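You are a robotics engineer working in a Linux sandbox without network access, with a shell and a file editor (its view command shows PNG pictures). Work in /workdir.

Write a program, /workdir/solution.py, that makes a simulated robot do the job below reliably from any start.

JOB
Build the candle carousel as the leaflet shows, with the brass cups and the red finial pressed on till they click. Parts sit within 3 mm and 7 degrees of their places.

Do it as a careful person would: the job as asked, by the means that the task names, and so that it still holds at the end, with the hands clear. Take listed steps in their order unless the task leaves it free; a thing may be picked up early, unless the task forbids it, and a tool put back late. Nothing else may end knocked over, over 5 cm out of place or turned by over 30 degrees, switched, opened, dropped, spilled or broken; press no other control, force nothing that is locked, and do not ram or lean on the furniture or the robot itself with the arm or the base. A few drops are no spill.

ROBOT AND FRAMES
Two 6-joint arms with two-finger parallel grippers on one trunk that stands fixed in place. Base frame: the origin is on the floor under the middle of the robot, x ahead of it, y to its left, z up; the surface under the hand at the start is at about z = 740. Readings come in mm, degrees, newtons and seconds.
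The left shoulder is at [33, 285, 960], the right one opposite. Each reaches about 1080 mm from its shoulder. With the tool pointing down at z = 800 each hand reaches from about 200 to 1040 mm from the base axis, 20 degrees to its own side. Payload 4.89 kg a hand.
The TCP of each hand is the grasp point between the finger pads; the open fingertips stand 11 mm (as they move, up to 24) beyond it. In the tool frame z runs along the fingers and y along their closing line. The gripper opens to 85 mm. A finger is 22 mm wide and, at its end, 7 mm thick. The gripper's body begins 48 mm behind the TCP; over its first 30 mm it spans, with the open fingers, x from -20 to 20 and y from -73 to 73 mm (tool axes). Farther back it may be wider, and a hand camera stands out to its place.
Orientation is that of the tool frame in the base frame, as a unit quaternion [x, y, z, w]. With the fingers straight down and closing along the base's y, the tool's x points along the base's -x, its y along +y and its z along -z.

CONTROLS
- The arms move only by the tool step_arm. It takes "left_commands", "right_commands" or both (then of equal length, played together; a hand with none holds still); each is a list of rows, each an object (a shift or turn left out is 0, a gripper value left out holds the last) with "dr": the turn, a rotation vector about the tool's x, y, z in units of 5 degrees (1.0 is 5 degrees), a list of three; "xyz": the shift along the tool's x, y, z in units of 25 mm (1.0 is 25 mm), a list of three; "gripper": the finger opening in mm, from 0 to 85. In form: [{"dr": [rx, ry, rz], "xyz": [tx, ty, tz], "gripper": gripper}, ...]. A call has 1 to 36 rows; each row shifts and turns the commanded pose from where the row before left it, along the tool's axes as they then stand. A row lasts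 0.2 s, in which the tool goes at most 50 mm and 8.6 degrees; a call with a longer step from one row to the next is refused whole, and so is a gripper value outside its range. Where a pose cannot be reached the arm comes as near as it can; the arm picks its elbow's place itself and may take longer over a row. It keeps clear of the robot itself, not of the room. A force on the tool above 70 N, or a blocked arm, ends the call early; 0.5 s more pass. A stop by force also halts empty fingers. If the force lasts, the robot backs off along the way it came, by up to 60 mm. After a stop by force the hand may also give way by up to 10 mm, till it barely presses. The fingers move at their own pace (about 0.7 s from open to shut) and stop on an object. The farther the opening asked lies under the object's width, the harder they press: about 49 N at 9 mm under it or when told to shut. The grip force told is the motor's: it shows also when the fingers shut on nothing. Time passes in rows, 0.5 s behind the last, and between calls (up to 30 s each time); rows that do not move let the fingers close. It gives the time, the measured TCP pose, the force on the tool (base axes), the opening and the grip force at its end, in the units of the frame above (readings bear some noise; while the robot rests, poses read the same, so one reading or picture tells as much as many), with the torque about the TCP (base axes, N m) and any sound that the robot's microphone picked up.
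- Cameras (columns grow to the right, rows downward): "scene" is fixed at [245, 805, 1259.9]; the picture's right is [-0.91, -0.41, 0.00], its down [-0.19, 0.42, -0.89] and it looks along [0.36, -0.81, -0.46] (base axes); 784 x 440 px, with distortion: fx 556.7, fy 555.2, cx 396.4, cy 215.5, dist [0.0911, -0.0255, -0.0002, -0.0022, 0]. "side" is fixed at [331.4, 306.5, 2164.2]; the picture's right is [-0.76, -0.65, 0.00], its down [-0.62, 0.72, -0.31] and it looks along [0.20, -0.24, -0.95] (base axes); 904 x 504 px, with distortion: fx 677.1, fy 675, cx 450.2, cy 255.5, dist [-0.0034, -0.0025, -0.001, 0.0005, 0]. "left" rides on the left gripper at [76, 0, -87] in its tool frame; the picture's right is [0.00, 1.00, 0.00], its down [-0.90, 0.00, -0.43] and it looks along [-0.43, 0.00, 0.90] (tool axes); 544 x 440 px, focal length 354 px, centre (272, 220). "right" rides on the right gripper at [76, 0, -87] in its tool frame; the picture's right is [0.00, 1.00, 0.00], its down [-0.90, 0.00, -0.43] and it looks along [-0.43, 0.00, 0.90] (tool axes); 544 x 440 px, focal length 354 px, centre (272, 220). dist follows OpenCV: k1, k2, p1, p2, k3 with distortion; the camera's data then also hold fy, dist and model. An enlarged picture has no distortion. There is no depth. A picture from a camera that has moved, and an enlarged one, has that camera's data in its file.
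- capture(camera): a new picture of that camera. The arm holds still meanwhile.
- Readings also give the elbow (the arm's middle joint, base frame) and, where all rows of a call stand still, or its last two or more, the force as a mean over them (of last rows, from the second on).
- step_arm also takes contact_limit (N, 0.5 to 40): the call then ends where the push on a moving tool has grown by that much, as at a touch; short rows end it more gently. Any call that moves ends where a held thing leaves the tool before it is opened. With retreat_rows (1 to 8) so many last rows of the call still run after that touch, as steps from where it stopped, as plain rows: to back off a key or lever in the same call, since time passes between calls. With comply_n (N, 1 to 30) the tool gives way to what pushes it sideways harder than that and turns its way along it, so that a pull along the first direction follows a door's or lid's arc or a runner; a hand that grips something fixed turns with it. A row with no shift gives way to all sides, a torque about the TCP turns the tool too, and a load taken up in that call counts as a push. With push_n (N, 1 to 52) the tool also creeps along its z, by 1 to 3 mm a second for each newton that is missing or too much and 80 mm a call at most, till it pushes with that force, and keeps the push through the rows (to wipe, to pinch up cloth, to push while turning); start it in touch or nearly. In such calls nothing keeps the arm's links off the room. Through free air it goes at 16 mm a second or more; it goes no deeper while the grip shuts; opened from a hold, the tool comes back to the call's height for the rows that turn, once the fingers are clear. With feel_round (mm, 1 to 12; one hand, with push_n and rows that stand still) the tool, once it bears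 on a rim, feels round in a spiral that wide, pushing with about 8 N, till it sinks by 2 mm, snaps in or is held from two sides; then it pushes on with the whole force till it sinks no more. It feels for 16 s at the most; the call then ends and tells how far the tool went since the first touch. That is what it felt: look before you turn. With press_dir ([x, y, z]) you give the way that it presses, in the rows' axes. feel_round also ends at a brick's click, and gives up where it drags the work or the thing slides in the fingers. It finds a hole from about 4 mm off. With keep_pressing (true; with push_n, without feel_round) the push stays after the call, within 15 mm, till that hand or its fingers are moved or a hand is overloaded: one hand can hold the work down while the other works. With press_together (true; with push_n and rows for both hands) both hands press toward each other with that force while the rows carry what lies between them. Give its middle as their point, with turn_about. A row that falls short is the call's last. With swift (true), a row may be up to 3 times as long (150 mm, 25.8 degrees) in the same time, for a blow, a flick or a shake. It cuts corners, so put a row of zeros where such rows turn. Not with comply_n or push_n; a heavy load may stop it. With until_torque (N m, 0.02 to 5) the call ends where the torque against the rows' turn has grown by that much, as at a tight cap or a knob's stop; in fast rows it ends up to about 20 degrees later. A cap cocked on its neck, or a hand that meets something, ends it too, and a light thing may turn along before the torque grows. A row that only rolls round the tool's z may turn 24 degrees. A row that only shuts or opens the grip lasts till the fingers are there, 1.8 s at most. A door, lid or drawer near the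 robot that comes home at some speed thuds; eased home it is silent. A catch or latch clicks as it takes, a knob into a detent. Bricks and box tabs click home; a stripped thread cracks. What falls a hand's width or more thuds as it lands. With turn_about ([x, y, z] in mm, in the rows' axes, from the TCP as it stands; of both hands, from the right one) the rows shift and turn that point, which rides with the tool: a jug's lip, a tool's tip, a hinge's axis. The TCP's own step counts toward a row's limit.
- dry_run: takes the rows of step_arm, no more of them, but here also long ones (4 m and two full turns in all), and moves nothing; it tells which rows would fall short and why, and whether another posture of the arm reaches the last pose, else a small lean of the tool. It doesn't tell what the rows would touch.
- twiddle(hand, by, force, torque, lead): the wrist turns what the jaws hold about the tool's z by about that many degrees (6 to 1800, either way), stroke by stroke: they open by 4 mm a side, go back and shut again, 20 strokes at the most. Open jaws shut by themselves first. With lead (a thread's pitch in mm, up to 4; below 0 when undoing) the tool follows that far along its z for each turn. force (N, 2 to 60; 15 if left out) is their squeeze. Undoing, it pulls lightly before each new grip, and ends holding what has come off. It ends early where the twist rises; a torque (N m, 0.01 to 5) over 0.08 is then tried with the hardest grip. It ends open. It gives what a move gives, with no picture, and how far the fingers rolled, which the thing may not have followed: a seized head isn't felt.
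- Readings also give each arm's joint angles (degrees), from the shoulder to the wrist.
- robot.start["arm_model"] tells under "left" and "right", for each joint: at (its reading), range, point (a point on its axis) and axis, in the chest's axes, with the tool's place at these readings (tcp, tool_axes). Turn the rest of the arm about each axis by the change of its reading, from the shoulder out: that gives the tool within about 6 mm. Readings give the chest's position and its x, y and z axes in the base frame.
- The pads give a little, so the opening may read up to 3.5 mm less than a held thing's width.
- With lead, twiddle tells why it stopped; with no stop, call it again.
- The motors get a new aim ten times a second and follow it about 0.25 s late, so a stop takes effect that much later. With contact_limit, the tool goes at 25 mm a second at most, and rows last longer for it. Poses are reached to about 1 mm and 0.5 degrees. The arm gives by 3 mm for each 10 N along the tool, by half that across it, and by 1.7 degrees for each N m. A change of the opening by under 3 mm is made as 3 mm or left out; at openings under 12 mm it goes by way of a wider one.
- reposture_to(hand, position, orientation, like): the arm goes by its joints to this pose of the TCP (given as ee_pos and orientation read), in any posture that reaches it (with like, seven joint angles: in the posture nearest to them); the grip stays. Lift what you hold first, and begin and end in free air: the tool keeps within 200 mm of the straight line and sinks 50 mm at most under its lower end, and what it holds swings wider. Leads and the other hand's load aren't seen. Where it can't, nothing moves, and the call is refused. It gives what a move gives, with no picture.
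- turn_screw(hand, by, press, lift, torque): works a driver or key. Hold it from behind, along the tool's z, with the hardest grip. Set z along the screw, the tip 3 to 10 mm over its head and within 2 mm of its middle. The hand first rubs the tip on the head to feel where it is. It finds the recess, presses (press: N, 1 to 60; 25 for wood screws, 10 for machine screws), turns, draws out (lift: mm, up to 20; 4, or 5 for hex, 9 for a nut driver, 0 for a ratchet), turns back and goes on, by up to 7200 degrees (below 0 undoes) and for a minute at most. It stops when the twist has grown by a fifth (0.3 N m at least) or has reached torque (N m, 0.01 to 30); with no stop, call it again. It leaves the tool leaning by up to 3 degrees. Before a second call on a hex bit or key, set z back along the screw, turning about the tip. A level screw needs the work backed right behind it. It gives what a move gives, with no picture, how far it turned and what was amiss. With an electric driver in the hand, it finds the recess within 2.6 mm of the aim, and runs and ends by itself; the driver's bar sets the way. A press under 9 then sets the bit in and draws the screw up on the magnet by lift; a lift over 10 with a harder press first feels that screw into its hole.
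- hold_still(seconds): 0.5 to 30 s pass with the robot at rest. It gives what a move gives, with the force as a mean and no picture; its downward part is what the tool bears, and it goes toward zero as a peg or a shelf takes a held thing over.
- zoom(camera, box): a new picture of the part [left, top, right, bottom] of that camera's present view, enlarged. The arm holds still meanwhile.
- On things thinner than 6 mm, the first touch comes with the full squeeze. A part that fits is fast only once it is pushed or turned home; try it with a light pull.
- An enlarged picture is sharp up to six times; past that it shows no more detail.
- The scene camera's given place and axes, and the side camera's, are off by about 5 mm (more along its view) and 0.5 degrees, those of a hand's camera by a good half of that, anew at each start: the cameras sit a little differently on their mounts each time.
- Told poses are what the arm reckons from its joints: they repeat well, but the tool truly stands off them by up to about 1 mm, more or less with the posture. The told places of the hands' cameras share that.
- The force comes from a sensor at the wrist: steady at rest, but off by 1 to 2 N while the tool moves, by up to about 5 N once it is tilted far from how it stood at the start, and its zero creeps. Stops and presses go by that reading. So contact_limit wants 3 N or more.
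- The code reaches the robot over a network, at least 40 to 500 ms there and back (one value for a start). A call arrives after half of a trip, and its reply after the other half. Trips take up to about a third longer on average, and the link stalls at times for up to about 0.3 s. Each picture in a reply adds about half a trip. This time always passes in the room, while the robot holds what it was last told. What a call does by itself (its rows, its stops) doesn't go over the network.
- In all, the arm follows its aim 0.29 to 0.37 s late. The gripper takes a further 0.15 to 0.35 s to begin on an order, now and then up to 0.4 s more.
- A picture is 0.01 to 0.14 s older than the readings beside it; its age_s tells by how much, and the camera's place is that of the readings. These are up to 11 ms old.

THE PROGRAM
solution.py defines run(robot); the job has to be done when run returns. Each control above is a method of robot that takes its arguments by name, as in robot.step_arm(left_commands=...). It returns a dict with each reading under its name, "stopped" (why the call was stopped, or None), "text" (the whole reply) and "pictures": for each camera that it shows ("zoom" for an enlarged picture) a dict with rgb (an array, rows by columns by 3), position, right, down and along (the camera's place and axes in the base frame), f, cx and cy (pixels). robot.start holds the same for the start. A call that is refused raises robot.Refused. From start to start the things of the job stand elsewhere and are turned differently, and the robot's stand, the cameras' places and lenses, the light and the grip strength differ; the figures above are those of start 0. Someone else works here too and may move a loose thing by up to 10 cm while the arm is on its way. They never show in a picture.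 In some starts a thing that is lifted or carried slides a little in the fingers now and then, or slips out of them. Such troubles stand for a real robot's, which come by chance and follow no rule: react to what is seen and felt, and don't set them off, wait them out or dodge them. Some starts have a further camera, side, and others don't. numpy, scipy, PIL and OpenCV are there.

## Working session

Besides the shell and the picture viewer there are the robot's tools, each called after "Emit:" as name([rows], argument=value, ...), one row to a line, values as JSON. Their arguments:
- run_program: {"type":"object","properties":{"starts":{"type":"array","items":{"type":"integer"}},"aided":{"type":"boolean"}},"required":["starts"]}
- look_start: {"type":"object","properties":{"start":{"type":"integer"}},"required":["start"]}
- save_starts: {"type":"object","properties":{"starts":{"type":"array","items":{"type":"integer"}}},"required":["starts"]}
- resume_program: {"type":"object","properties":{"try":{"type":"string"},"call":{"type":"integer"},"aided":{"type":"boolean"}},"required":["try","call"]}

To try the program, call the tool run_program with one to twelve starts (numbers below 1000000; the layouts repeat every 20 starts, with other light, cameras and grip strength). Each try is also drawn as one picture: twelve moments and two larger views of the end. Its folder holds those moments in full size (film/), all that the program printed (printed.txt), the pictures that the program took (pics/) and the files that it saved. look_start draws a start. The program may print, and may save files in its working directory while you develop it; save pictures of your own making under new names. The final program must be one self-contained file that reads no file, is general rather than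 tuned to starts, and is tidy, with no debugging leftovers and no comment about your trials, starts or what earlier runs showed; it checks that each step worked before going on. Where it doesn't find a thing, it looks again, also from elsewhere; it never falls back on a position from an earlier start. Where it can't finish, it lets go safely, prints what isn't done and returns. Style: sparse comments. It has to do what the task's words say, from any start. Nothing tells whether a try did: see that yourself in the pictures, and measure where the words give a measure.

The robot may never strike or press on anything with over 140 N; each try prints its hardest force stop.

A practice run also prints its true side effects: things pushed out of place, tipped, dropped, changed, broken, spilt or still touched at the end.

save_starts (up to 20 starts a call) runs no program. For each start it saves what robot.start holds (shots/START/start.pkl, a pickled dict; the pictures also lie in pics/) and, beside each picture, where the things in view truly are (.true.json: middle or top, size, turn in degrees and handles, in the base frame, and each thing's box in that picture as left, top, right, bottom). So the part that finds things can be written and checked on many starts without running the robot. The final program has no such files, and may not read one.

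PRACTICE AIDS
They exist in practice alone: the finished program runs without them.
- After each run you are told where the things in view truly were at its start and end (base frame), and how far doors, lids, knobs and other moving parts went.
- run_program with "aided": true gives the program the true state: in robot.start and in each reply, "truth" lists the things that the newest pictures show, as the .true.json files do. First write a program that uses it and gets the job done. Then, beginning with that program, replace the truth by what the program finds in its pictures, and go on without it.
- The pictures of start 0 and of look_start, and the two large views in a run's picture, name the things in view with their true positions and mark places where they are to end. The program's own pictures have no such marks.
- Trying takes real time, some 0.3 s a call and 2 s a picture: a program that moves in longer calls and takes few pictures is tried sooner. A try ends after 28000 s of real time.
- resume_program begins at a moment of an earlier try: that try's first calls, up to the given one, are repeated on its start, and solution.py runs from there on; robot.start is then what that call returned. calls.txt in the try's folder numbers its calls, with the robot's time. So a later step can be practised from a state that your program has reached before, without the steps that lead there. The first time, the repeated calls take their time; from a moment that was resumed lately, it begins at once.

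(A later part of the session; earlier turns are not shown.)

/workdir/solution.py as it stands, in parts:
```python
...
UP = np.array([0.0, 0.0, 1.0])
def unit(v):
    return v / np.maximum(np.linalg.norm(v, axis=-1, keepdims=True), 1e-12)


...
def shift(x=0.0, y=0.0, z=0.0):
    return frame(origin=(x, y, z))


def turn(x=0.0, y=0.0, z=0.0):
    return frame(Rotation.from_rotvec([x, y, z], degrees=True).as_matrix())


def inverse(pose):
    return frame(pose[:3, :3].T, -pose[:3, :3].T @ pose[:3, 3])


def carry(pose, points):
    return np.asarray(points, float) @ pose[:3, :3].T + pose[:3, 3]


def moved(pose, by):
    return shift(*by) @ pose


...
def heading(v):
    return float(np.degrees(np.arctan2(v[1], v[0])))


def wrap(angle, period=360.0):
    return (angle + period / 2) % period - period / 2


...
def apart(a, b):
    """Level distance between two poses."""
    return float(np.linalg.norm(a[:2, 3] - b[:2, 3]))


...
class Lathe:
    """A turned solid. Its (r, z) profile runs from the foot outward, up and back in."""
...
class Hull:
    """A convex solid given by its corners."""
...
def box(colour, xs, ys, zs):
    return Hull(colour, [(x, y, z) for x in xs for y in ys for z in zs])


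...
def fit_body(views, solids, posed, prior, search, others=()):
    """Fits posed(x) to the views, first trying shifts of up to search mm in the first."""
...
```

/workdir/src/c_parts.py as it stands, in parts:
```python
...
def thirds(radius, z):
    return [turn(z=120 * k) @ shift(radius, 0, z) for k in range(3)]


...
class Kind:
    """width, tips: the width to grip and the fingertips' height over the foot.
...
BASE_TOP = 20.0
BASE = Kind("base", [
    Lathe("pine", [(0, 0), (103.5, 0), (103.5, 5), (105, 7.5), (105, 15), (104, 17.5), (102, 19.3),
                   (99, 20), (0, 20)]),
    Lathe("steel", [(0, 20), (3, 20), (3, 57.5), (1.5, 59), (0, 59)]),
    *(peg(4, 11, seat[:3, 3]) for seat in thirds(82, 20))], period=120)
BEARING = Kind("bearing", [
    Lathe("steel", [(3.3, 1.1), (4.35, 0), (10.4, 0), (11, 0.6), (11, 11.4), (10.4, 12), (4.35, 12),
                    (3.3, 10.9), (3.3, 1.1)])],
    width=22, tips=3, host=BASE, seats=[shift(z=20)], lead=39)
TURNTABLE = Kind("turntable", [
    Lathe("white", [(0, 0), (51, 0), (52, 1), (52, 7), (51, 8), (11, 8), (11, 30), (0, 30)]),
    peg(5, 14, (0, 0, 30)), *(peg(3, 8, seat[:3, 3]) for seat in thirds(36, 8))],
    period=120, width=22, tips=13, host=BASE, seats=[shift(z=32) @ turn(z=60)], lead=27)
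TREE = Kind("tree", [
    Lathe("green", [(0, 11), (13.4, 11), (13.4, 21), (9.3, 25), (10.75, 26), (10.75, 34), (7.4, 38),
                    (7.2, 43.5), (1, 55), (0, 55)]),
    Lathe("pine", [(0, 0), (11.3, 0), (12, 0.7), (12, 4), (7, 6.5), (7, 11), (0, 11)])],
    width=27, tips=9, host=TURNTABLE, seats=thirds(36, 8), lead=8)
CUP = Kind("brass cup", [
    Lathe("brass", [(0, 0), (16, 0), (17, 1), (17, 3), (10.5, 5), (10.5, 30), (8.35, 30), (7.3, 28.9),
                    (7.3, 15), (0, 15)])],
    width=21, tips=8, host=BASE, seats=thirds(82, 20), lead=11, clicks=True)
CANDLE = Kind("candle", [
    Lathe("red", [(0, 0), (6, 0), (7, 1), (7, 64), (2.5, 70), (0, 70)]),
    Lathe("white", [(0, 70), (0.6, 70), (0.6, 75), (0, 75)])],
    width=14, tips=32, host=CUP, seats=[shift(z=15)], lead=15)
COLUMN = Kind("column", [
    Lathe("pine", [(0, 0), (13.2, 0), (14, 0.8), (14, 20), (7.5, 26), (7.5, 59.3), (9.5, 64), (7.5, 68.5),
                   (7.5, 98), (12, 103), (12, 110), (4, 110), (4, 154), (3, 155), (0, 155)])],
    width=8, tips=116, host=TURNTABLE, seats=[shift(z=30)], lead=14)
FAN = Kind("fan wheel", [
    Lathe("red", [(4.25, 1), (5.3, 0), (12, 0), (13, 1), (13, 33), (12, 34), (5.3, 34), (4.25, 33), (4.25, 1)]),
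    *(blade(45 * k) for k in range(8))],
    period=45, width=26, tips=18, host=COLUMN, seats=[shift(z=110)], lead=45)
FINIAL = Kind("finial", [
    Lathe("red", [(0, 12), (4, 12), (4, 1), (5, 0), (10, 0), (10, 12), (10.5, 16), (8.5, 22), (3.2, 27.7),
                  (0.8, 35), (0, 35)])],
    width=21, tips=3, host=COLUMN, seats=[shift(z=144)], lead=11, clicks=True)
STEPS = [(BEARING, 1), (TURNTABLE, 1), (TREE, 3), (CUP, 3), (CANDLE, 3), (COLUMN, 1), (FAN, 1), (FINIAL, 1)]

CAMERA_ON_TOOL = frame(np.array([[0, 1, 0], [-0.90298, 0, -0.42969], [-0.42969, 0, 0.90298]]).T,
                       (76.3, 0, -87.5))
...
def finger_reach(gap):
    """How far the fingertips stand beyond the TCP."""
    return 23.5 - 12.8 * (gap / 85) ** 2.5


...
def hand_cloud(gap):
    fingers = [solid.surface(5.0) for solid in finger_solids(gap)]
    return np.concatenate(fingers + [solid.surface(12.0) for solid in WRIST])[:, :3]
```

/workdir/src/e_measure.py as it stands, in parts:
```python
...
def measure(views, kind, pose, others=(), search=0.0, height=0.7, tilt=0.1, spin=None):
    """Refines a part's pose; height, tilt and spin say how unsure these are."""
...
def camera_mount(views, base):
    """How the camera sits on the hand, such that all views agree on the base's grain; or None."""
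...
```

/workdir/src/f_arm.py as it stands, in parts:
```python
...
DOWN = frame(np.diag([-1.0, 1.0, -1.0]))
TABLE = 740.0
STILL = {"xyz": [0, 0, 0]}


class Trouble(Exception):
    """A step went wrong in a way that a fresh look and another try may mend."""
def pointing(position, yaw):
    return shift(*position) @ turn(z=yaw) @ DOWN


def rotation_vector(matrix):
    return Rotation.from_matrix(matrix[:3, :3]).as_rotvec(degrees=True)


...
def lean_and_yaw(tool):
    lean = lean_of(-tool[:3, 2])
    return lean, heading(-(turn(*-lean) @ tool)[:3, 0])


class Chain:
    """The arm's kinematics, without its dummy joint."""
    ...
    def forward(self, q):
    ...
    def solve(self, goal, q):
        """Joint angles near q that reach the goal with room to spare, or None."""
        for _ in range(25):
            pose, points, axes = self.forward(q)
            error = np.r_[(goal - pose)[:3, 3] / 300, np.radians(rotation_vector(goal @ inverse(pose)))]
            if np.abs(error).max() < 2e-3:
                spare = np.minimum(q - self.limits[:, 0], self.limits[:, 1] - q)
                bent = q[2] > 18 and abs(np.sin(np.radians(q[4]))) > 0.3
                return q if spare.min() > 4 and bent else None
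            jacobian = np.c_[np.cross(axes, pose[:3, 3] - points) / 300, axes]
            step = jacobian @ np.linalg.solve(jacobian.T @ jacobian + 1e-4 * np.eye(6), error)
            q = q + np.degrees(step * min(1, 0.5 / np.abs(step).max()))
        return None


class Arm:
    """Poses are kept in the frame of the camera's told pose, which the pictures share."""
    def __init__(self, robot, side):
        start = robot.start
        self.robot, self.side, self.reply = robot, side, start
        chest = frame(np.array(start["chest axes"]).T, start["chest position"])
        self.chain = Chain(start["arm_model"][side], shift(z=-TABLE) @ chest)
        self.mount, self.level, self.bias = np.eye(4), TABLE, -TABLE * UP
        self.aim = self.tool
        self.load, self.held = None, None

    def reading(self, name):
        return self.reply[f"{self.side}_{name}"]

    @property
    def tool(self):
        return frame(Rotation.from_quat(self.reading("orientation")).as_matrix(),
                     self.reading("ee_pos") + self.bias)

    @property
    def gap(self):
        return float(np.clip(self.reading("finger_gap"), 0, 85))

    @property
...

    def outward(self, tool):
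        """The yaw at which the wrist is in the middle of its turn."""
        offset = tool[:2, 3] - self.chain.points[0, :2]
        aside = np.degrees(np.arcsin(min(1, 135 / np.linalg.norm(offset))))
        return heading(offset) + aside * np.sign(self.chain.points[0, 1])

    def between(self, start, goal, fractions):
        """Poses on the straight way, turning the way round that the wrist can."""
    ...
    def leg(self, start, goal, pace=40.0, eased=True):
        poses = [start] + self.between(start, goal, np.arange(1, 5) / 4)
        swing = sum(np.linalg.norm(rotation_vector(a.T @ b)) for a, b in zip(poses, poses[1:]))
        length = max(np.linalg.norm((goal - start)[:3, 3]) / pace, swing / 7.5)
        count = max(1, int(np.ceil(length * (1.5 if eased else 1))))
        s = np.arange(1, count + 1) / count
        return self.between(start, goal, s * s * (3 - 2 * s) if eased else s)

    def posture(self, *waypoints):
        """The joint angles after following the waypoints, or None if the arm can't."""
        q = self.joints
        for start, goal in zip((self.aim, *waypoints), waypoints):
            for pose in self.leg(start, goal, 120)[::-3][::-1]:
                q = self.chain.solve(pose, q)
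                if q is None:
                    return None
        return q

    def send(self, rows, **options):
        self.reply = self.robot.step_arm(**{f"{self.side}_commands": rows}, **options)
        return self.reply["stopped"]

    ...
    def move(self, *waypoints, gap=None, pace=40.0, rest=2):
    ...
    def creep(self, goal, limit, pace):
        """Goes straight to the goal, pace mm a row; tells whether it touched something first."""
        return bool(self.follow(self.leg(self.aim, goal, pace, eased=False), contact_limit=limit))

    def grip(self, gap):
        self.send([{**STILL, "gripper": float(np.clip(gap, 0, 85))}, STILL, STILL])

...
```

```bash
cd /workdir; python3 - <<'E'
s=open('src/c_parts.py').read()
s=s.replace('''CAMERA_ON_TOOL =''','''BLOCK = Kind("candle block", [box("pine", (-72, 72), (-24, 24), (0, 22))], period=180)
LEAFLET = Kind("leaflet", [Hull("white", [(x, y, z) for x, z in ((0, 0), (190, 0), (175, 303))
                                          for y in (-210, 210)])], period=360)
DOME = Kind("glass dome", [
    Lathe("glass", [(0, 0), (66, 0), (66, 120), (58, 145), (38, 164), (0, 172)]),
    Lathe("brass", [(0, 172), (12, 172), (12, 189), (0, 189)])])
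CLOCK = Kind("clock", [box("pine", (-25, 25), (-45, 45), (0, 14)), box("brass", (-15, 15), (-30, 30), (14, 74))],
             period=180)

CAMERA_ON_TOOL =''',1)
open('src/c_parts.py','w').write(s)

s=open('src/f_arm.py').read()
s=s.replace('''        self.aim = self.tool
        self.load, self.held = None, None
''','''        self.aim = self.tool
        self.home = self.tool, np.array(self.reading("joint angles"))[Chain.USED]
        self.load, self.held = None, None
''')
a=s.index('    @property\n    def joints'); b=s.index('    def outward')
s=s[:a]+s[b:]
a=s.index('    def posture'); b=s.index('    def send')
s=s[:a]+'''    def links(self, tool):
        """Points along the forearm and the wrist at this pose, or None if it is out of reach."""
        start, q = self.home
        for pose in self.between(start, tool, (0.35, 0.7, 1)):
            q = self.chain.solve(pose, q)
            if q is None:
                return None
        joints = self.chain.forward(q)[1][2:]
        if joints[1:, 0].min() < NEAREST_WRIST:
            return None
        return np.concatenate([np.linspace(a, b, count) for a, b, count in zip(joints, joints[1:], (14, 5, 4))])

    def within_reach(self, tool):
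        """The pose, drawn toward the shoulder if it is too far out."""
        inward = unit((self.chain.points[0] - tool[:3, 3]) * [1, 1, 0])
        poses = (moved(tool, inward * way) for way in range(0, 160, 10))
        return next((pose for pose in poses if self.links(pose) is not None), tool)

'''+s[b:]
s=s.replace('TABLE = 740.0\n','TABLE = 740.0\nNEAREST_WRIST = 200.0\n')
s=s.replace('bent = q[2] > 18','bent = q[2] > 16')
open('src/f_arm.py','w').write(s)
E
cat > src/g_bench.py <<'E'
# ---------------------------------------------------------------- the bench

ROOMY = 25.0


@dataclass(eq=False)
class Thing:
    """local is its pose on its host, or on the table if it has none."""
    kind: Kind
    local: np.ndarray
    host: "Thing" = None

    @property
    def pose(self):
        return self.host.pose @ self.local if self.host else self.local

    @pose.setter
    def pose(self, pose):
        self.local = inverse(self.host.pose) @ pose if self.host else pose

    @property
    def upright(self):
        return self.pose[2, 2] > 0.97

    @property
    def cloud(self):
        return carry(self.pose, self.kind.cloud)


class Space:
    """Tells how much room an arm has among the given things."""

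    def __init__(self, arm, things):
        self.arm = arm
        self.tree = KDTree(np.concatenate([[(0, 0, -1000)]] + [thing.cloud for thing in things]),
                           balanced_tree=False)

    def distance(self, points, limit):
        return min(self.tree.query(points, distance_upper_bound=limit)[0].min(), limit)

    def room(self, tools, gap, loaded=False):
        """The least clearance over the poses, up to ROOMY; negative if one can't be taken."""
        hand, least = hand_cloud(round(gap)), ROOMY
        if loaded and self.arm.load:
            hand = np.r_[hand, carry(self.arm.held, self.arm.load.kind.cloud[::3])]
        for tool in tools:
            links, points = self.arm.links(tool), carry(tool, hand)
            if links is None or points[:, 2].min() < 1 or points[hand[:, 2] < -30, 2].min() < 8:
                return -1.0
            least = min(least, self.distance(points, ROOMY), self.distance(links, ROOMY + 55) - 55,
                        links[:, 2].min() - 55)
            if least < 2:
                break
        return least

    def route(self, goal, gap):
        """Waypoints to the goal, crossing at the lowest height that has room."""
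        arm, best = self.arm, (0.0, None)
        enough = min(ROOMY, *(self.room([end], gap, True) for end in (arm.aim, goal))) - 2
        for height in np.arange(max(arm.aim[2, 3], goal[2, 3]), 480, 25):
            tops = [arm.within_reach(moved(end, UP * (height - end[2, 3]))) for end in (arm.aim, goal)]
            rising, crossing, sinking = (arm.leg(a, b, 20, eased=False)
                                         for a, b in zip([arm.aim, *tops], [*tops, goal]))
            across = self.room(crossing, gap, True)
            if across > best[0] and self.room(rising + sinking, gap, True) >= min(enough, 8):
                best = across, [*tops, goal]
            if best[0] >= ROOMY:
                break
        if best[1] is None:
            raise Trouble(f"the {arm.side} arm has no clear way")
        return best[1]
E
cat > src/i_task.py <<'E'
# ---------------------------------------------------------------- the job

OPENING = 16.0
SQUEEZE = 10.0
YAWS = range(-165, 166, 15)


def raised(pose, by):
    return moved(pose, UP * by)


def viewpoint(point, distance, yaw, lean=0.0):
    """The tool's pose from which the camera has the point in the middle of its picture."""
    tool = turn(z=yaw) @ turn(y=lean) @ DOWN
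    return moved(tool, point - carry(tool @ CAMERA_ON_TOOL, (0, 0, distance)))


class Builder:
    def __init__(self, robot):
        self.arms = [Arm(robot, side) for side in ("left", "right")]
        self.things, self.busy = [], list(self.arms)

    def every(self, kind):
        return [thing for thing in self.things if thing.kind is kind]

    def bodies(self, *without):
        return [(thing.kind.solids, thing.pose) for thing in self.things if thing not in without]

    def space(self, arm, *without):
        return Space(arm, [thing for thing in self.things if thing not in without])

    # ------------------------------------------------------------ getting about

    def park(self, arm):
        side = np.sign(arm.chain.points[0, 1])
        self.go(arm, pointing((400, side * 560, 340), side * 20))
        self.busy.remove(arm)

    def use(self, arm):
        for other in [other for other in self.busy if other is not arm]:
            self.park(other)
        self.busy = [arm]

    def go(self, arm, goal, gap=None):
        route = self.space(arm).route(goal, max(arm.gap, gap or 0))
        arm.move(*route, gap=gap, pace=25 if arm.load else 40)

    def inspect(self, arm, thing, size=None, **unsure):
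        """Looks at a thing from where the arm is and refines its pose."""
        kind = thing.kind
        size = size or max(2 * kind.radius, 0.8 * kind.height) + 50
        view = arm.look(carry(thing.pose, UP * kind.height / 2), size)
        others = self.bodies(thing) + ([(arm.load.kind.solids, view.tool @ arm.held)] if arm.load else [])
        pose, fit = measure([view], kind, thing.pose, others, **unsure)
        self.note("inspect", thing, pose, fit, view)
        if fit.support < 0.4:
            raise Trouble(f"the {kind.name} is not where it was")
        thing.pose = pose
        return view

    def note(self, *what):
        pass

    def calibrate(self, arm):
        """Feels the base's height, then finds how the camera sits from several views of it."""
        self.use(arm)
        base, = self.every(BASE)
        top = carry(base.pose, UP * BASE_TOP)
        ahead = arm.outward(base.pose)
        self.go(arm, viewpoint(top, 300, ahead), 85)
        self.inspect(arm, base, search=20, height=5)
        base.pose = raised(base.pose, -base.pose[2, 3])

        spots = [carry(base.pose @ turn(z=60) @ seat, (0, 0, finger_reach(0))) for seat in thirds(52, BASE_TOP)]
        spot = min(spots, key=lambda spot: np.linalg.norm(spot - arm.chain.points[0]))
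        touch = pointing(spot, ahead + wrap(heading(spot - top) - ahead, 180))
        self.go(arm, raised(touch, 15), 0)
        if not arm.creep(raised(touch, -12), 4, 2):
            raise Trouble("the base's top wasn't felt")
        arm.press(4)
        rise = arm.tool[2, 3] - touch[2, 3]
        arm.level, arm.bias, arm.aim = arm.level + rise, arm.bias - rise * UP, raised(arm.aim, -rise)
        arm.move(raised(arm.aim, 50))

        views = []
        for distance, yaw, lean in ((400, 0, 0), (260, 0, 0), (260, -115, 0), (260, 115, 0),
                                    (330, 0, -22), (330, 0, 22)):
            poses = (viewpoint(top, distance + more, ahead + yaw, lean) for more in (0, 40, 80))
            space = self.space(arm)
            pose = next((pose for pose in poses if space.room([pose], 85) >= ROOMY), None)
            if pose is not None:
                self.go(arm, pose, 85)
                views.append(arm.look(top, 235))
        mount = camera_mount(views, base.pose) if len(views) >= 4 else None
        if mount is None:
            raise Trouble("the views of the base don't agree")
        arm.mount = mount
        base.pose, fit = measure(views, BASE, base.pose, self.bodies(base), search=8, height=0.01)
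        self.note("calibrated", arm, rise, mount, len(views), fit)

    # ------------------------------------------------------------ taking up and putting down

    def grips(self, thing):
        """Sets of tool poses that grip the thing, the best set first."""
        kind, pose = thing.kind, thing.pose
        reach = finger_reach(kind.width)
        if thing.upright:
            tips = carry(pose, UP * kind.tips)
            yaws = heading(pose[:3, 0]) + np.arange(22.5, 360, 45) if kind is FAN else np.arange(0, 360, 15)
            for leans in ((0,), (-15, 15)):
                yield [shift(*tips) @ turn(z=yaw) @ turn(y=lean) @ shift(z=reach + abs(lean) / 5) @ DOWN
                       for yaw in yaws for lean in leans]
        else:
            point, yaw = carry(pose, UP * 12.5), heading(pose[:3, 2])
            for leans in ((30, 35), (0,)):
                yield [shift(*point) @ turn(z=yaw) @ turn(y=lean) @ turn(z=flip) @ shift(z=reach - 3) @ DOWN
                       for lean in leans for flip in (0, 180)]

    def choose(self, things, seat):
        """The arm, the thing and the grip on it, in the thing's frame, that leave the most room."""
        options = []
        for arm in self.arms:
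            delivers = arm.links(pointing(seat[:3, 3] + 100 * UP, arm.outward(seat))) is not None
            for thing in things:
                space, gap = self.space(arm, thing), thing.kind.width + OPENING
                far = np.linalg.norm((thing.pose[:3, 3] - arm.chain.points[0])[:2])
                for rank, grips in enumerate(self.grips(thing)):
                    for grip in grips:
                        room = space.room([grip, raised(grip, 25), self.hover(thing, grip)], gap)
                        twist = abs(wrap(lean_and_yaw(grip)[1] - arm.outward(grip)))
                        worth = min(room, 15) - 12 * rank - 30 * (not delivers) - far / 100 - twist / 60
                        if room > 3:
                            options.append((worth, arm, thing, inverse(thing.pose) @ grip))
        if not options:
            raise Trouble(f"there is no room to grip the {things[0].kind.name}")
        return max(options, key=lambda option: option[0])[1:]

    def hover(self, thing, grip):
        lowest = carry(grip, hand_cloud(round(thing.kind.width)))[:, 2].min()
        return raised(grip, thing.cloud[:, 2].max() + 15 - lowest)

    def take(self, arm, thing, grip):
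        kind = thing.kind
        unsure = {} if thing.upright else dict(tilt=1.5, spin=8)
        self.use(arm)
        self.go(arm, self.hover(thing, thing.pose @ grip), kind.width + OPENING)
        self.inspect(arm, thing, search=12, **unsure)
        arm.move(self.hover(thing, thing.pose @ grip), rest=0)
        if arm.creep(thing.pose @ grip, 5, 5):
            raise Trouble(f"the fingers met something at the {kind.name}")
        arm.grip(kind.width - SQUEEZE)
        if not -4.5 < arm.gap - kind.width < 2:
            raise Trouble(f"the {kind.name} is not between the fingers")
        self.inspect(arm, thing, **unsure)
        self.things.remove(thing)
        arm.load, arm.held = thing, inverse(arm.tool) @ thing.pose
        arm.move(raised(arm.aim, 25), pace=8, rest=0)

    def let_go(self, arm):
        thing, arm.load = arm.load, None
        thing.pose = arm.tool @ arm.held
        self.things.append(thing)
        arm.grip(thing.kind.width + OPENING)
        arm.move(self.hover(thing, arm.aim), pace=12)

    def check_hold(self, arm):
        """Looks how the load sits in the fingers."""
        kind = arm.load.kind
        view = arm.look(carry(arm.tool @ arm.held, UP * kind.height / 2), max(2 * kind.radius, 0.8 * kind.height) + 40)
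        held = arm.held

        def slid(x):
            return shift(x[0], x[3], x[1]) @ turn(y=x[2]) @ held

        fit = fit_body([view], kind.solids, lambda x: view.tool @ slid(x), [3, 3, 4, 0.3], 8, self.bodies())
        self.note("hold", arm, fit, view)
        return fit

    def set_down(self, arm, spots):
        """Stands the load on a free spot."""
        thing, space, options = arm.load, self.space(arm), []
        for spot in spots:
            free = space.distance([spot + 20 * UP], 130) - thing.kind.radius
            for yaw in range(0, 360, 30) if free > 60 else ():
                tool = shift(*spot) @ turn(z=yaw) @ inverse(arm.held)
                room = space.room([tool, raised(tool, 50)], thing.kind.width + OPENING)
                if room > 10:
                    options.append((room + free / 4 - apart(tool, arm.aim) / 30, tool))
        if not options:
            raise Trouble(f"there is no room to put the {thing.kind.name} down")
        tool = max(options, key=lambda option: option[0])[1]
        self.go(arm, raised(tool, 12))
        self.check_hold(arm)
        arm.creep(raised(tool, -3), 4, 1.2)
        self.note("down", arm, tool)
        self.let_go(arm)

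    # ------------------------------------------------------------ fitting

    def fit(self, arm, host, seat):
        thing, kind, space = arm.load, arm.load.kind, self.space(arm)
        base, = self.every(BASE)

        def goal(yaw):
            return host.pose @ seat @ turn(z=yaw) @ inverse(arm.held)

        def lookout(yaw):
            tool = raised(goal(yaw), max(kind.lead + 60, 110 - kind.tips))
            return tool @ shift(x=-40 if kind.radius < 30 else -55)

        def worth(yaw):
            room = min(space.room([raised(goal(yaw), z) for z in (0, 30, 60)], kind.width + OPENING),
                       space.room([lookout(yaw)], kind.width, True) * 2)
            return room - abs(wrap(lean_and_yaw(goal(yaw))[1] - arm.outward(goal(yaw)))) / 40

        yaw = max(np.arange(0, 360, kind.period or 15), key=worth)
        self.go(arm, lookout(yaw))
        self.inspect(arm, base, search=10, height=0.2)
        if host is not base:
            self.inspect(arm, host, search=4, height=0.2)
        self.go(arm, raised(goal(yaw), kind.lead + 8))
        self.check_hold(arm)
        target = goal(yaw)
        arm.settle(raised(target, kind.lead + 3))
        target = raised(arm.aim, -kind.lead - 3)
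        arm.creep(raised(target, -2), 4, 1.5)
        self.note("crept", arm, goal(yaw))
        if kind.clicks and arm.tool[2, 3] - target[2, 3] < kind.lead - 2:
            for force in (20, 35, 50):
                arm.press(force)
                self.note("pressed", arm, goal(yaw))
        self.let_go(arm)
        thing.host, thing.local = host, seat
        self.inspect(arm, thing, height=0.2)

    def add(self, kind, host, seat):
        for _ in range(4):
            loose = [thing for thing in self.every(kind) if not thing.host]
            arm, thing, grip = self.choose(loose, host.pose @ seat)
            self.take(arm, thing, grip)
            if arm.held[2, 2] < -0.99:
                return self.fit(arm, host, seat)
            self.set_down(arm, self.spots)

    def build(self):
        self.survey()
        places = np.array([thing.pose[:3, 3] * [1, 1, 0] for thing in self.things if thing.kind.width or thing.kind is BASE])
        planes = ConvexHull(places[:, :2]).equations
        grid = np.mgrid[350:800:40, -400:500:40, 0:1].reshape(3, -1).T
        self.spots = grid[(grid[:, :2] @ planes[:, :2].T + planes[:, 2]).max(1) < 40]
        for arm in self.arms[::-1]:
            self.calibrate(arm)
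        for kind, _ in STEPS:
            for host in self.every(kind.host):
                for seat in kind.seats:
                    self.add(kind, host, seat)
        self.park(self.busy[0])


def run(robot):
    Builder(robot).build()
E
python3 - <<'E'
s=open('/workdir/src/f_arm.py').read()
s=s.replace('''    def grip(self, gap):''','''    def settle(self, goal):
        """Moves to the goal and makes up for what the joints leave over."""
        self.move(goal)
        self.move(moved(self.aim, (goal - self.tool)[:3, 3]))

    def press(self, force):
        """Pushes along the fingers; tells whether something clicked."""
        self.send([STILL] * 6, push_n=force)
        self.aim = moved(self.aim, UP * (self.tool - self.aim)[2, 3])
        return "click" in self.reply["text"]

    def grip(self, gap):''')
open('/workdir/src/f_arm.py','w').write(s)
E
cat > dev/overlay.py <<'E'


# ================================================================ development overlay
import pickle, time, traceback
np.set_printoptions(suppress=True, precision=2, linewidth=200)
NAMES={'carousel base':BASE,'steel bearing':BEARING,'white turntable':TURNTABLE,'wooden fir tree':TREE,'brass candle cup':CUP,'small red candle':CANDLE,'turned column':COLUMN,'fan wheel':FAN,'red finial':FINIAL,'candle block':BLOCK,'clear dome':DOME}
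LOG={'views':[],'notes':[],'truth':[]}
OUT=open('log.txt','w')
def say(*a): print(*a,file=OUT,flush=True)
def true_pose(t):
    k=NAMES[t['name']]; c=np.array(t['centre'])-[0,0,740]
    if k is FINIAL and t['tilt']>45: return shift(*c)@turn(z=t['yaw']+180)@turn(y=t['tilt'])@shift(z=-17.5)
    return shift(c[0],c[1],t['foot_top_z'][0]-740)@turn(z=t['yaw']+{BASE:90,TURNTABLE:30}.get(k,0))
class Spy:
    def __init__(self, robot):
        self.robot, self.start, self.Refused, self.n, self.truth = robot, robot.start, robot.Refused, 0, list(robot.start.get('truth', []))
    def __getattr__(self, name):
        def call(**kw):
            self.n += 1
            r = getattr(self.robot, name)(**kw)
            if r.get('truth'): self.truth = r['truth']; LOG['truth'].append((self.n, r['truth']))
            if name == 'step_arm':
                side = 'left' if 'left_commands' in kw else 'right'
                opts = {k: v for k, v in kw.items() if 'commands' not in k}
                extra = {k: v for k, v in r.items() if k not in ('text', 'pictures', 'truth', 'stopped', 'time_s') and not k.startswith(('left', 'right', 'chest'))}
                say(f"  #{self.n} t={r['time_s']} {side[0]} {len(kw[side + '_commands'])}r", opts or '', r[side + '_ee_pos'], 'F', r.get(side + '_mean force', r[side + '_force']), 'g', r[side + '_finger_gap'], r['stopped'] or '', extra or '')
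                if opts.get('push_n') or r['stopped']: LOG['notes'].append((self.n, r['text']))
            return r
        return call
_look = Arm.look
def look(self, *a, **k):
    v = _look(self, *a, **k)
    LOG['views'].append(dict(n=self.robot.n, side=self.side, gap=v.gap, picture=v.picture, mount=self.mount, level=self.level,
        things=[(t.kind.name, t.pose, bool(t.host)) for t in B.things], load=self.load and (self.load.kind.name, self.held)))
    return v
Arm.look = look
def nearest_truth(kind, pose):
    ts = [t for t in B.arms[0].robot.truth if NAMES.get(t['name']) is kind]
    if not ts: return ''
    c = carry(pose, UP * {CANDLE: 35}.get(kind, kind.height / 2))
    t = min(ts, key=lambda t: np.linalg.norm(np.array(t['centre']) - [0, 0, 740] - c))
    return f"| true-est {np.array(t['centre']) - [0, 0, 740] - c} tilt {t['tilt']}"
def note(self, what, *a):
    n = self.arms[0].robot.n
    if what == 'inspect':
        thing, pose, fit, view = a
        say(f"#{n} inspect {thing.kind.name} at {pose[:3,3]} x={fit.x} s={fit.support:.2f} n={fit.count}", nearest_truth(thing.kind, pose))
    elif what == 'hold':
        arm, fit, view = a
        say(f"#{n} hold {arm.load.kind.name} x={fit.x} sd={fit.spread} s={fit.support:.2f} n={fit.count} held={arm.held[:3,3]}", nearest_truth(arm.load.kind, view.tool @ arm.held))
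    elif what == 'calibrated':
        arm, rise, mount, count, fit = a
        say(f"#{n} calibrated {arm.side} rise={rise:.2f} mount={mount[:3,3]} {rotation_vector(mount)} views={count} s={fit.support:.2f}")
    elif what in ('crept', 'pressed', 'down'):
        arm, goal = a
        say(f"#{n} {what} off={(arm.tool - goal)[:3,3]} F={arm.force}")
    else: say(f"#{n}", what, *a)
Builder.note = note
def true_survey(self):
    robot = self.arms[0].robot; T = {}
    def keep():
        for t in robot.truth: T[(t['name'], tuple(t['centre']))] = t
    keep()
    for arm, ys in zip(self.arms[::-1], ((-200,), (130, 420))):
        self.use(arm)
        for k, y in enumerate(ys):
            for x in (480, 710)[::-1 if k else 1]:
                R = turn(y=15) @ DOWN
                arm.move(raised(arm.aim, max(0, 330 - arm.aim[2, 3])), moved(R, np.array([x, y, 480]) - carry(R, CAMERA_ON_TOOL[:3, 3])), gap=85)
                arm.look(); keep(); LOG['views'][-1]['tag'] = 'survey'
    LOG['start_truth'] = list(T.values())
    self.things = [Thing(NAMES[t['name']], true_pose(t)) for t in T.values() if t['name'] in NAMES]
    clock = [t['centre'] for t in T.values() if t['name'] == 'clock head']
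    if clock:
        dx, dy = clock[0][0] - 520, clock[0][1] - 445
        say('room offset', dx, dy)
        self.things += [Thing(CLOCK, shift(*clock[0][:2])), Thing(LEAFLET, shift(820 + dx, 30 + dy)), Thing(LEAFLET, shift(820 + dx, 673 + dy))]
if AIDED: Builder.survey = true_survey
def run(robot):
    global B
    t0 = time.process_time()
    B = Builder(Spy(robot))
    try: B.build()
    except Exception: traceback.print_exc(file=OUT); print(traceback.format_exc()[-300:])
    say('cpu', round(time.process_time() - t0), 'pictures', len(LOG['views'])); OUT.close()
    pickle.dump(LOG, open('log.pkl', 'wb'))
E
cat > mk.sh <<'E'
#!/bin/bash
# mk.sh aided|dev|final
cd /workdir
cat src/[a-y]_*.py > solution.py
if [ "$1" = aided ]; then echo "AIDED = True" >> solution.py; cat dev/overlay.py >> solution.py; fi
if [ "$1" = dev ]; then echo "AIDED = False" >> solution.py; cat dev/overlay.py >> solution.py; fi
python3 -m py_compile solution.py && wc -l solution.py
E
chmod +x mk.sh; ./mk.sh aided
```

```text
1202 solution.py
```

Emit:
run_program(starts=[0], aided=true)

```text
start 0: the program ran to its end; ended at 411 s after 163 calls; force stops 0; side effects: none; picture: runs/006_start0/film.png
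truly, at the start (base frame, mm): carousel base middle [523.0, 58.0, 769.0], turned 44.0 degrees; steel bearing middle [805.0, 328.0, 746.0], turned -58.0 degrees; white turntable middle [498.0, 292.0, 762.0], turned 153.0 degrees; wooden fir tree middle [762.0, 25.0, 767.0], turned -13.0 degrees; wooden fir tree middle [687.0, 315.0, 767.0], turned 174.0 degrees; wooden fir tree middle [705.0, 208.0, 767.0], turned 3.0 degrees; turned column middle [774.0, 147.0, 817.0], turned 72.0 degrees; fan wheel middle [793.0, -308.0, 757.0], turned 75.0 degrees; small red candle middle [595.0, -203.0, 781.0], turned 105.0 degrees; small red candle middle [607.0, -247.0, 781.0], turned 105.0 degrees; small red candle middle [618.0, -290.0, 781.0], turned 105.0 degrees; red finial middle [847.0, 228.0, 751.0], turned -93.0 degrees; brass candle cup middle [729.0, -47.0, 755.0], turned 123.0 degrees; brass candle cup middle [802.0, 91.0, 755.0], turned 32.0 degrees; brass candle cup middle [808.0, -102.0, 755.0], turned 63.0 degrees; candle block middle [607.0, -247.0, 751.0], turned 105.0 degrees
truly, at the end (base frame, mm): carousel base middle [523.0, 58.0, 769.0], turned 43.0 degrees; steel bearing middle [523.0, 58.0, 767.0], turned -77.0 degrees; white turntable middle [523.0, 58.0, 795.0], turned 166.0 degrees; wooden fir tree middle [532.0, 93.0, 808.0], turned -74.0 degrees; wooden fir tree middle [488.0, 48.0, 808.0], turned 164.0 degrees; wooden fir tree middle [549.0, 33.0, 808.0], turned -29.0 degrees; turned column middle [774.0, 147.0, 817.0], turned 72.0 degrees; fan wheel middle [793.0, -308.0, 757.0], turned 75.0 degrees; small red candle middle [595.0, -203.0, 781.0], turned 105.0 degrees; small red candle middle [607.0, -247.0, 781.0], turned 105.0 degrees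; small red candle middle [618.0, -290.0, 781.0], turned 105.0 degrees; red finial middle [847.0, 228.0, 751.0], turned -93.0 degrees; brass candle cup middle [467.0, 118.0, 776.0], turned 88.0 degrees; brass candle cup middle [802.0, 91.0, 755.0], turned 32.0 degrees; brass candle cup middle [808.0, -102.0, 755.0], turned 63.0 degrees; clock head middle [620.0, 495.0, 783.0], turned -90.0 degrees
    arm.move(self.hover(thing, arm.aim), pace=12)
    ~~~~~~~~^^^^^^^^^^^^^^^^^^^^^^^^^^^^^^^^^^^^^
  File "solution.py", line 744, in move
    raise Trouble(f"the {self.side} arm did not get there ({stopped or f'{miss:.0f} mm off'})")
<run_path>.Trouble: the right arm did not get there (22 mm off)
```

```bash
cd /workdir; cut -c1-230 runs/006_start0/log.txt | sed -n '1,200p' | grep -v "^  #" ; echo; tail -32 runs/006_start0/log.txt | cut -c1-250 | head -22
```

```text
room offset 100.0 50.0
#17 inspect base at [522.2   55.14   3.57] x=[-0.8  -2.86  3.57 -0.03 -0.   -0.22] s=0.90 n=324 | true-est [ 0.8   2.85 -4.07] tilt 0
#34 calibrated right rise=2.05 mount=[-0.44 -0.16  3.31] [-0.23  0.37  0.11] views=6 s=0.86
#37 inspect base at [519.63  56.95   0.79] x=[-3.32 -1.14  0.79 -0.03  0.01 -0.09] s=0.87 n=323 | true-est [ 3.38  1.01 -1.29] tilt 0
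#54 calibrated left rise=0.42 mount=[0.21 1.6  1.84] [-0.08  0.14  0.07] views=6 s=0.83
#56 inspect bearing at [803.96 327.31  -0.61] x=[-1.04 -0.69 -0.61 -0.    0.    0.  ] s=0.72 n=285 | true-est [1.04 0.69 0.61] tilt 0
#60 inspect bearing at [803.75 327.79  -0.99] x=[-0.21  0.48 -0.38  0.    0.01  0.  ] s=0.82 n=269 | true-est [1.25 0.21 0.99] tilt 0
#63 inspect base at [521.82  56.99  -0.08] x=[-0.31  0.29 -0.08  0.    0.   -0.18] s=0.77 n=206 | true-est [ 1.17  0.94 -0.42] tilt 0
#65 hold bearing x=[-0.16  0.17  0.03  0.  ] sd=[0.25 0.41 0.47 0.04] s=0.82 n=310 held=[-0.07  0.2  26.15] | true-est [1.02 0.36 0.83] tilt 1
#68 crept off=[ 0.05 -0.03  0.25] F=[-0.4  0.3  0.7]
#71 inspect bearing at [522.16  56.77  19.94] x=[ 0.34 -0.27  0.02  0.    0.   -0.  ] s=0.76 n=243 | true-est [0.84 1.22 1.06] tilt 0
#73 inspect turntable at [497.17 291.55  -1.  ] x=[-0.83 -0.45 -1.   -0.02  0.   -0.2 ] s=0.83 n=526 | true-est [0.83 0.45 1.  ] tilt 0
#77 inspect turntable at [497.18 291.21  -1.07] x=[ 0.01 -0.34 -0.07 -0.02  0.    0.03] s=0.83 n=424 | true-est [0.81 0.78 1.07] tilt 0
#80 inspect base at [522.04  57.04  -0.16] x=[ 0.22  0.05 -0.08  0.01  0.01  0.34] s=0.91 n=136 | true-est [ 0.95  0.89 -0.34] tilt 0
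#82 hold turntable x=[ 0.07 -0.03  0.01 -0.09] sd=[0.16 0.21 0.23 0.07] s=0.74 n=453 held=[ 0.15  0.13 37.18] | true-est [0.77 0.55 0.76] tilt 0
#85 crept off=[ 0.22  0.01 -0.1 ] F=[0.2 0.5 0.9]
#88 inspect turntable at [522.12  56.74  31.77] x=[ 0.08 -0.38 -0.07 -0.   -0.   -0.19] s=0.82 n=506 | true-est [0.87 1.21 1.23] tilt 0
#90 inspect tree at [686.37 313.76  -0.9 ] x=[-0.63 -1.24 -0.9   0.   -0.04  0.  ] s=0.85 n=340 | true-est [0.65 1.24 0.4 ] tilt 0
#94 inspect tree at [686.74 314.27  -1.49] x=[ 0.37  0.51 -0.59 -0.   -0.    0.  ] s=0.81 n=336 | true-est [0.28 0.73 1.99] tilt 0
#97 inspect base at [522.78  56.77  -0.26] x=[ 0.74 -0.26 -0.1  -0.    0.   -0.12] s=0.88 n=183 | true-est [ 0.22  1.16 -0.24] tilt 0
#98 inspect turntable at [522.47  56.86  31.66] x=[-0.39  0.39 -0.01 -0.01 -0.    0.05] s=0.83 n=598 | true-est [0.53 1.08 1.34] tilt 0
#100 hold tree x=[-0.33  0.42  0.07 -0.01] sd=[0.36 0.45 0.3  0.04] s=0.82 n=377 held=[-1.18  0.29 32.03] | true-est [-0.04  0.27  1.8 ] tilt 0
#103 crept off=[ 0.4  -1.02 -0.4 ] F=[-0.5  0.4  3. ]
#106 inspect tree at [487.7   47.02  39.65] x=[ 0.26 -1.56 -0.04  0.02 -0.02  0.  ] s=0.86 n=338 | true-est [0.31 0.92 0.85] tilt 0
#108 inspect tree at [704.73 206.76  -0.83] x=[-0.27 -1.24 -0.83  0.   -0.04  0.  ] s=0.85 n=338 | true-est [0.29 1.25 0.33] tilt 0
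#112 inspect tree at [704.7  207.33  -1.62] x=[-0.03  0.57 -0.79 -0.   -0.01  0.  ] s=0.81 n=341 | true-est [0.33 0.67 2.12] tilt 0
#115 inspect base at [522.47  56.91  -0.3 ] x=[-0.3   0.13 -0.04  0.    0.    0.02] s=0.89 n=162 | true-est [ 0.52  1.02 -0.2 ] tilt 0
#116 inspect turntable at [523.02  57.03  31.6 ] x=[ 0.85  0.04 -0.02 -0.02  0.01  2.23] s=0.81 n=363 | true-est [-0.02  0.91  1.4 ] tilt 0
#118 hold tree x=[-0.35  0.48 -0.   -0.01] sd=[0.35 0.45 0.3  0.04] s=0.84 n=378 held=[-0.31  0.15 32.74] | true-est [0.55 0.21 1.2 ] tilt 0
#121 crept off=[-0.09  0.17 -0.37] F=[-0.1  0.5  0.7]
#124 inspect tree at [548.68  31.81  39.63] x=[-0.05 -0.04 -0.04  0.01 -0.02  0.  ] s=0.86 n=339 | true-est [0.32 1.11 0.87] tilt 0
#126 inspect tree at [761.02  24.65  -0.9 ] x=[-0.98 -0.35 -0.9  -0.01 -0.04  0.  ] s=0.86 n=339 | true-est [1.   0.34 0.4 ] tilt 0
#130 inspect tree at [760.96  24.24  -1.64] x=[-0.07 -0.41 -0.75 -0.   -0.    0.  ] s=0.82 n=335 | true-est [1.06 0.75 2.14] tilt 0
#133 inspect base at [522.29  56.86  -0.39] x=[-0.18 -0.05 -0.09  0.   -0.   -0.1 ] s=0.76 n=200 | true-est [ 0.71  1.07 -0.11] tilt 0
#134 inspect turntable at [522.89  56.82  31.62] x=[ 0.06 -0.16  0.1  -0.02  0.01  0.53] s=0.78 n=485 | true-est [0.11 1.11 1.38] tilt 0
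#136 hold tree x=[-0.21  0.27 -0.2  -0.03] sd=[0.37 0.49 0.31 0.04] s=0.78 n=377 held=[-0.32  0.06 32.56] | true-est [-0.36  0.59  1.14] tilt 0
#139 crept off=[-0.06 -0.17 -0.05] F=[-0.1  0.   1. ]
#142 inspect tree at [531.11  91.47  39.5 ] x=[-0.49 -0.3  -0.01 -0.   -0.01  0.  ] s=0.89 n=341 | true-est [-0.11  0.44  1.  ] tilt 0
#146 inspect brass cup at [729.36 -46.56  -0.75] x=[ 0.36  0.44 -0.75  0.01  0.01  0.  ] s=0.83 n=405 | true-est [-0.36 -0.44  0.75] tilt 0
#150 inspect brass cup at [729.31 -46.77  -0.8 ] x=[-0.05 -0.21 -0.05 -0.    0.01  0.  ] s=0.74 n=277 | true-est [-0.31 -0.23  0.8 ] tilt 0
#153 inspect base at [523.08  58.3   -0.38] x=[ 0.8   1.44  0.01 -0.01 -0.    0.28] s=0.90 n=199 | true-est [-0.09 -0.38 -0.12] tilt 0
#155 hold brass cup x=[-0.2   0.18 -0.03 -0.01] sd=[0.22 0.26 0.26 0.05] s=0.73 n=313 held=[-0.65  0.1  31.56] | true-est [-0.09 -0.87  0.62] tilt 0
#158 crept off=[0.06 0.34 5.5 ] F=[ 0.4 -0.5 -0.8]
#159 pressed off=[0.06 0.24 1.9 ] F=[-3.48 -4.1  15.75]
#160 pressed off=[ 0.26  0.24 -0.5 ] F=[-5.46 -7.54 31.23]
#161 pressed off=[ 0.36  0.24 -2.9 ] F=[ -6.96 -11.5   45.96]
Traceback (most recent call last):
  File "solution.py", line 1199, in run
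    try: B.build()
         ~~~~~~~^^
  File "solution.py", line 1110, in build
    self.add(kind, host, seat)
    ~~~~~~~~^^^^^^^^^^^^^^^^^^
  File "solution.py", line 1096, in add
    return self.fit(arm, host, seat)
           ~~~~~~~~^^^^^^^^^^^^^^^^^
  File "solution.py", line 1086, in fit
    self.let_go(arm)
    ~~~~~~~~~~~^^^^^
  File "solution.py", line 1018, in let_go
    arm.move(self.hover(thing, arm.aim), pace=12)
    ~~~~~~~~^^^^^^^^^^^^^^^^^^^^^^^^^^^^^^^^^^^^^
  File "solution.py", line 744, in move
    raise Trouble(f"the {self.side} arm did not get there ({stopped or f'{miss:.0f} mm off'})")
<run_path>.Trouble: the right arm did not get there (22 mm off)
cpu 36 pictures 52

  #156 t=396.1 r 4r  [465.2, 118.1, 807.5] F [-0.09, 0.2, -0.16] g 20.4  
  #157 t=397.6 r 4r  [465.2, 118.1, 807.5] F [-0.11, 0.17, -0.09] g 20.4  
  #158 t=399.9 r 11r {'contact_limit': 4} [465.6, 118.7, 798.2] F [0.4, -0.5, -0.8] g 20.4 stopped in row 8 (right hand): the force on the tool changed by as much as was asked; the commanded pose now lies on the row's line, as far along as the tool g
#158 crept off=[0.06 0.34 5.5 ] F=[ 0.4 -0.5 -0.8]
  #159 t=401.8 r 6r {'push_n': 20} [465.6, 118.6, 794.6] F [-3.48, -4.1, 15.75] g 20.4  
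#159 pressed off=[0.06 0.24 1.9 ] F=[-3.48 -4.1  15.75]
  #160 t=403.7 r 6r {'push_n': 35} [465.8, 118.6, 792.2] F [-5.46, -7.54, 31.23] g 20.4  
#160 pressed off=[ 0.26  0.24 -0.5 ] F=[-5.46 -7.54 31.23]
  #161 t=405.6 r 6r {'push_n': 50} [465.9, 118.6, 789.8] F [-6.96, -11.5, 45.96] g 20.4  {'heard': 'snap'}
#161 pressed off=[ 0.36  0.24 -2.9 ] F=[ -6.96 -11.5   45.96]
  #162 t=408.2 r 3r  [466.0, 118.7, 789.9] F [-0.12, 0.16, 0.18] g 37.1  
  #163 t=410.6 r 8r  [465.1, 118.8, 804.6] F [-0.19, 0.12, -0.56] g 37.7  
Traceback (most recent call last):
  File "solution.py", line 1199, in run
    try: B.build()
         ~~~~~~~^^
  File "solution.py", line 1110, in build
    self.add(kind, host, seat)
    ~~~~~~~~^^^^^^^^^^^^^^^^^^
  File "solution.py", line 1096, in add
    return self.fit(arm, host, seat)
           ~~~~~~~~^^^^^^^^^^^^^^^^^
```

```bash
cd /workdir; cat > solution.py <<'E'
def run(robot):
    f=open('log.txt','w')
    S={"xyz":[0,0,0]}
    def c(rows,**k):
        r=robot.step_arm(right_commands=rows,**k)
        print(k,len(rows),r['right_ee_pos'],r.get('right_mean force'),r['right_finger_gap'],r['right_joint angles'],'\n   ',[l for l in r['text'].split('\n') if not l.startswith(('left','right','chest','time'))],file=f,flush=True)
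    print(list(robot.start),robot.start['text'],file=f)
    c([S]*3)
    c([{**S,'gripper':37},S,S])
    for k in range(4): c([{"xyz":[0,0,-0.4]},S,S])
E
sed -n 155,163p runs/006_start0/calls.txt
```

```text
155 394.4 s zoom
156 396.1 s step_arm
157 397.6 s step_arm
158 399.9 s step_arm
159 401.8 s step_arm
160 403.7 s step_arm
161 405.6 s step_arm
162 408.2 s step_arm
163 410.6 s step_arm
```

Emit:
resume_program(try="006_start0", call=161)

```text
start 0: the program ran to its end; ended at 416 s after 6 calls; force stops 0; side effects: none; picture: runs/007_start0/film.png
truly, at the start (base frame, mm): carousel base middle [523.0, 58.0, 769.0], turned 44.0 degrees; steel bearing middle [805.0, 328.0, 746.0], turned -58.0 degrees; white turntable middle [498.0, 292.0, 762.0], turned 153.0 degrees; wooden fir tree middle [762.0, 25.0, 767.0], turned -13.0 degrees; wooden fir tree middle [687.0, 315.0, 767.0], turned 174.0 degrees; wooden fir tree middle [705.0, 208.0, 767.0], turned 3.0 degrees; turned column middle [774.0, 147.0, 817.0], turned 72.0 degrees; fan wheel middle [793.0, -308.0, 757.0], turned 75.0 degrees; small red candle middle [595.0, -203.0, 781.0], turned 105.0 degrees; small red candle middle [607.0, -247.0, 781.0], turned 105.0 degrees; small red candle middle [618.0, -290.0, 781.0], turned 105.0 degrees; red finial middle [847.0, 228.0, 751.0], turned -93.0 degrees; brass candle cup middle [729.0, -47.0, 755.0], turned 123.0 degrees; brass candle cup middle [802.0, 91.0, 755.0], turned 32.0 degrees; brass candle cup middle [808.0, -102.0, 755.0], turned 63.0 degrees; candle block middle [607.0, -247.0, 751.0], turned 105.0 degrees
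truly, at the end (base frame, mm): carousel base middle [523.0, 58.0, 769.0], turned 44.0 degrees; steel bearing middle [523.0, 58.0, 767.0], turned -77.0 degrees; white turntable middle [523.0, 58.0, 795.0], turned 166.0 degrees; wooden fir tree middle [532.0, 92.0, 808.0], turned -74.0 degrees; wooden fir tree middle [489.0, 48.0, 808.0], turned 164.0 degrees; wooden fir tree middle [549.0, 33.0, 808.0], turned -29.0 degrees; turned column middle [774.0, 147.0, 817.0], turned 72.0 degrees; fan wheel middle [793.0, -308.0, 757.0], turned 75.0 degrees; small red candle middle [595.0, -203.0, 781.0], turned 105.0 degrees; small red candle middle [607.0, -247.0, 781.0], turned 105.0 degrees; small red candle middle [618.0, -290.0, 781.0], turned 105.0 degrees; red finial middle [847.0, 228.0, 751.0], turned -93.0 degrees; brass candle cup middle [466.0, 118.0, 776.0], turned 88.0 degrees; brass candle cup middle [802.0, 91.0, 755.0], turned 32.0 degrees; brass candle cup middle [808.0, -102.0, 755.0], turned 63.0 degrees; clock head middle [620.0, 495.0, 783.0], turned -90.0 degrees
```

```bash
cd /workdir; cut -c1-1200 runs/007_start0/log.txt; python3 - <<'E'
import pickle
L=pickle.load(open('/workdir/runs/006_start0/log.pkl','rb'))
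for n,t in L['notes'][-4:]: print(n,[l for l in t.split('\n') if not l.startswith(('left','right','chest','time'))])
E
```

```text
['stopped', 'text', 'time_s', 'left_ee_pos', 'left_orientation', 'left_force', 'left_mean force', 'left_ft_torque', 'left_finger_gap', 'left_finger_force', 'left_joint angles', 'left_elbow', 'right_ee_pos', 'right_orientation', 'right_force', 'right_mean force', 'right_ft_torque', 'right_finger_gap', 'right_finger_force', 'right_joint angles', 'right_elbow', "right joints allow a turn about the tool's z of", 'chest position', 'chest axes', 'heard', 'pictures', 'arm_model'] time_s: 405.6
left_ee_pos: [399.5, 560.6, 1081.9]
left_orientation: [-0.174, 0.985, 0.0, -0.002]
left_force: [-0.2, 0.2, -0.2]
left_mean force: [-0.13, 0.39, -0.17]
left_ft_torque: [-0.04, -0.03, -0.01]
left_finger_gap: 43.5
left_finger_force: 0.0
left_joint angles: [-43.8, -20.1, 0.0, 115.3, 95.0, 90.1, -23.7]
left_elbow: [-41.0, 313.8, 1359.0]
right_ee_pos: [465.8, 118.3, 789.7]
right_orientation: [0.169, 0.986, 0.0, 0.001]
right_force: [-7.2, -12.2, 49.2]
right_mean force: [-6.96, -11.5, 45.96]
right_ft_torque: [-0.25, 0.14, -0.02]
right_finger_gap: 20.4
right_finger_force: 41.8
right_joint angles: [41.5, 39.0, 0.0, 92.3, 131.2, 90.1, 60.9]
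right_elbow: [255.9, -237.1, 1289.8]
right joints allow a turn about the tool's z of: [110.0, -230.0]
chest position: [-0.7, -0.3, 960.0]
chest axes: [[1.0, 0.0, 0.0009], [0.0, 1.0, 0.0005], [-0.0009, -0.0005, 1.0]]
heard: snap
{} 3 [465.8, 118.5, 789.7] [-7.16, -12.12, 49.4] 20.4 [41.5, 39.0, 0.0, 92.3, 131.2, 90.1, 61.0] 
    []
{} 3 [465.9, 118.5, 789.7] [-0.1, 0.17, 0.21] 37.1 [41.5, 38.9, 0.0, 92.5, 131.4, 90.0, 61.0] 
    []
{} 3 [465.9, 119.7, 784.1] [-1.43, -0.8, 13.82] 35.4 [41.5, 39.5, 0.0, 92.4, 131.9, 89.9, 61.0] 
    []
{} 3 [465.0, 118.7, 787.8] [0.05, 0.08, -1.72] 36.7 [41.5, 39.1, 0.0, 92.3, 131.0, 89.9, 61.0] 
    []
{} 3 [465.0, 118.7, 797.9] [-0.1, -0.06, -0.36] 36.7 [41.5, 38.2, 0.0, 92.0, 129.9, 89.9, 61.0] 
    []
{} 3 [464.9, 118.8, 807.8] [-0.12, 0.18, -0.45] 36.7 [41.5, 37.4, 0.0, 91.8, 128.7, 89.9, 61.0] 
    []
158 ["stopped in row 8 (right hand): the force on the tool changed by as much as was asked; the commanded pose now lies on the row's line, as far along as the tool got"]
159 []
160 []
161 ['heard: snap']
```

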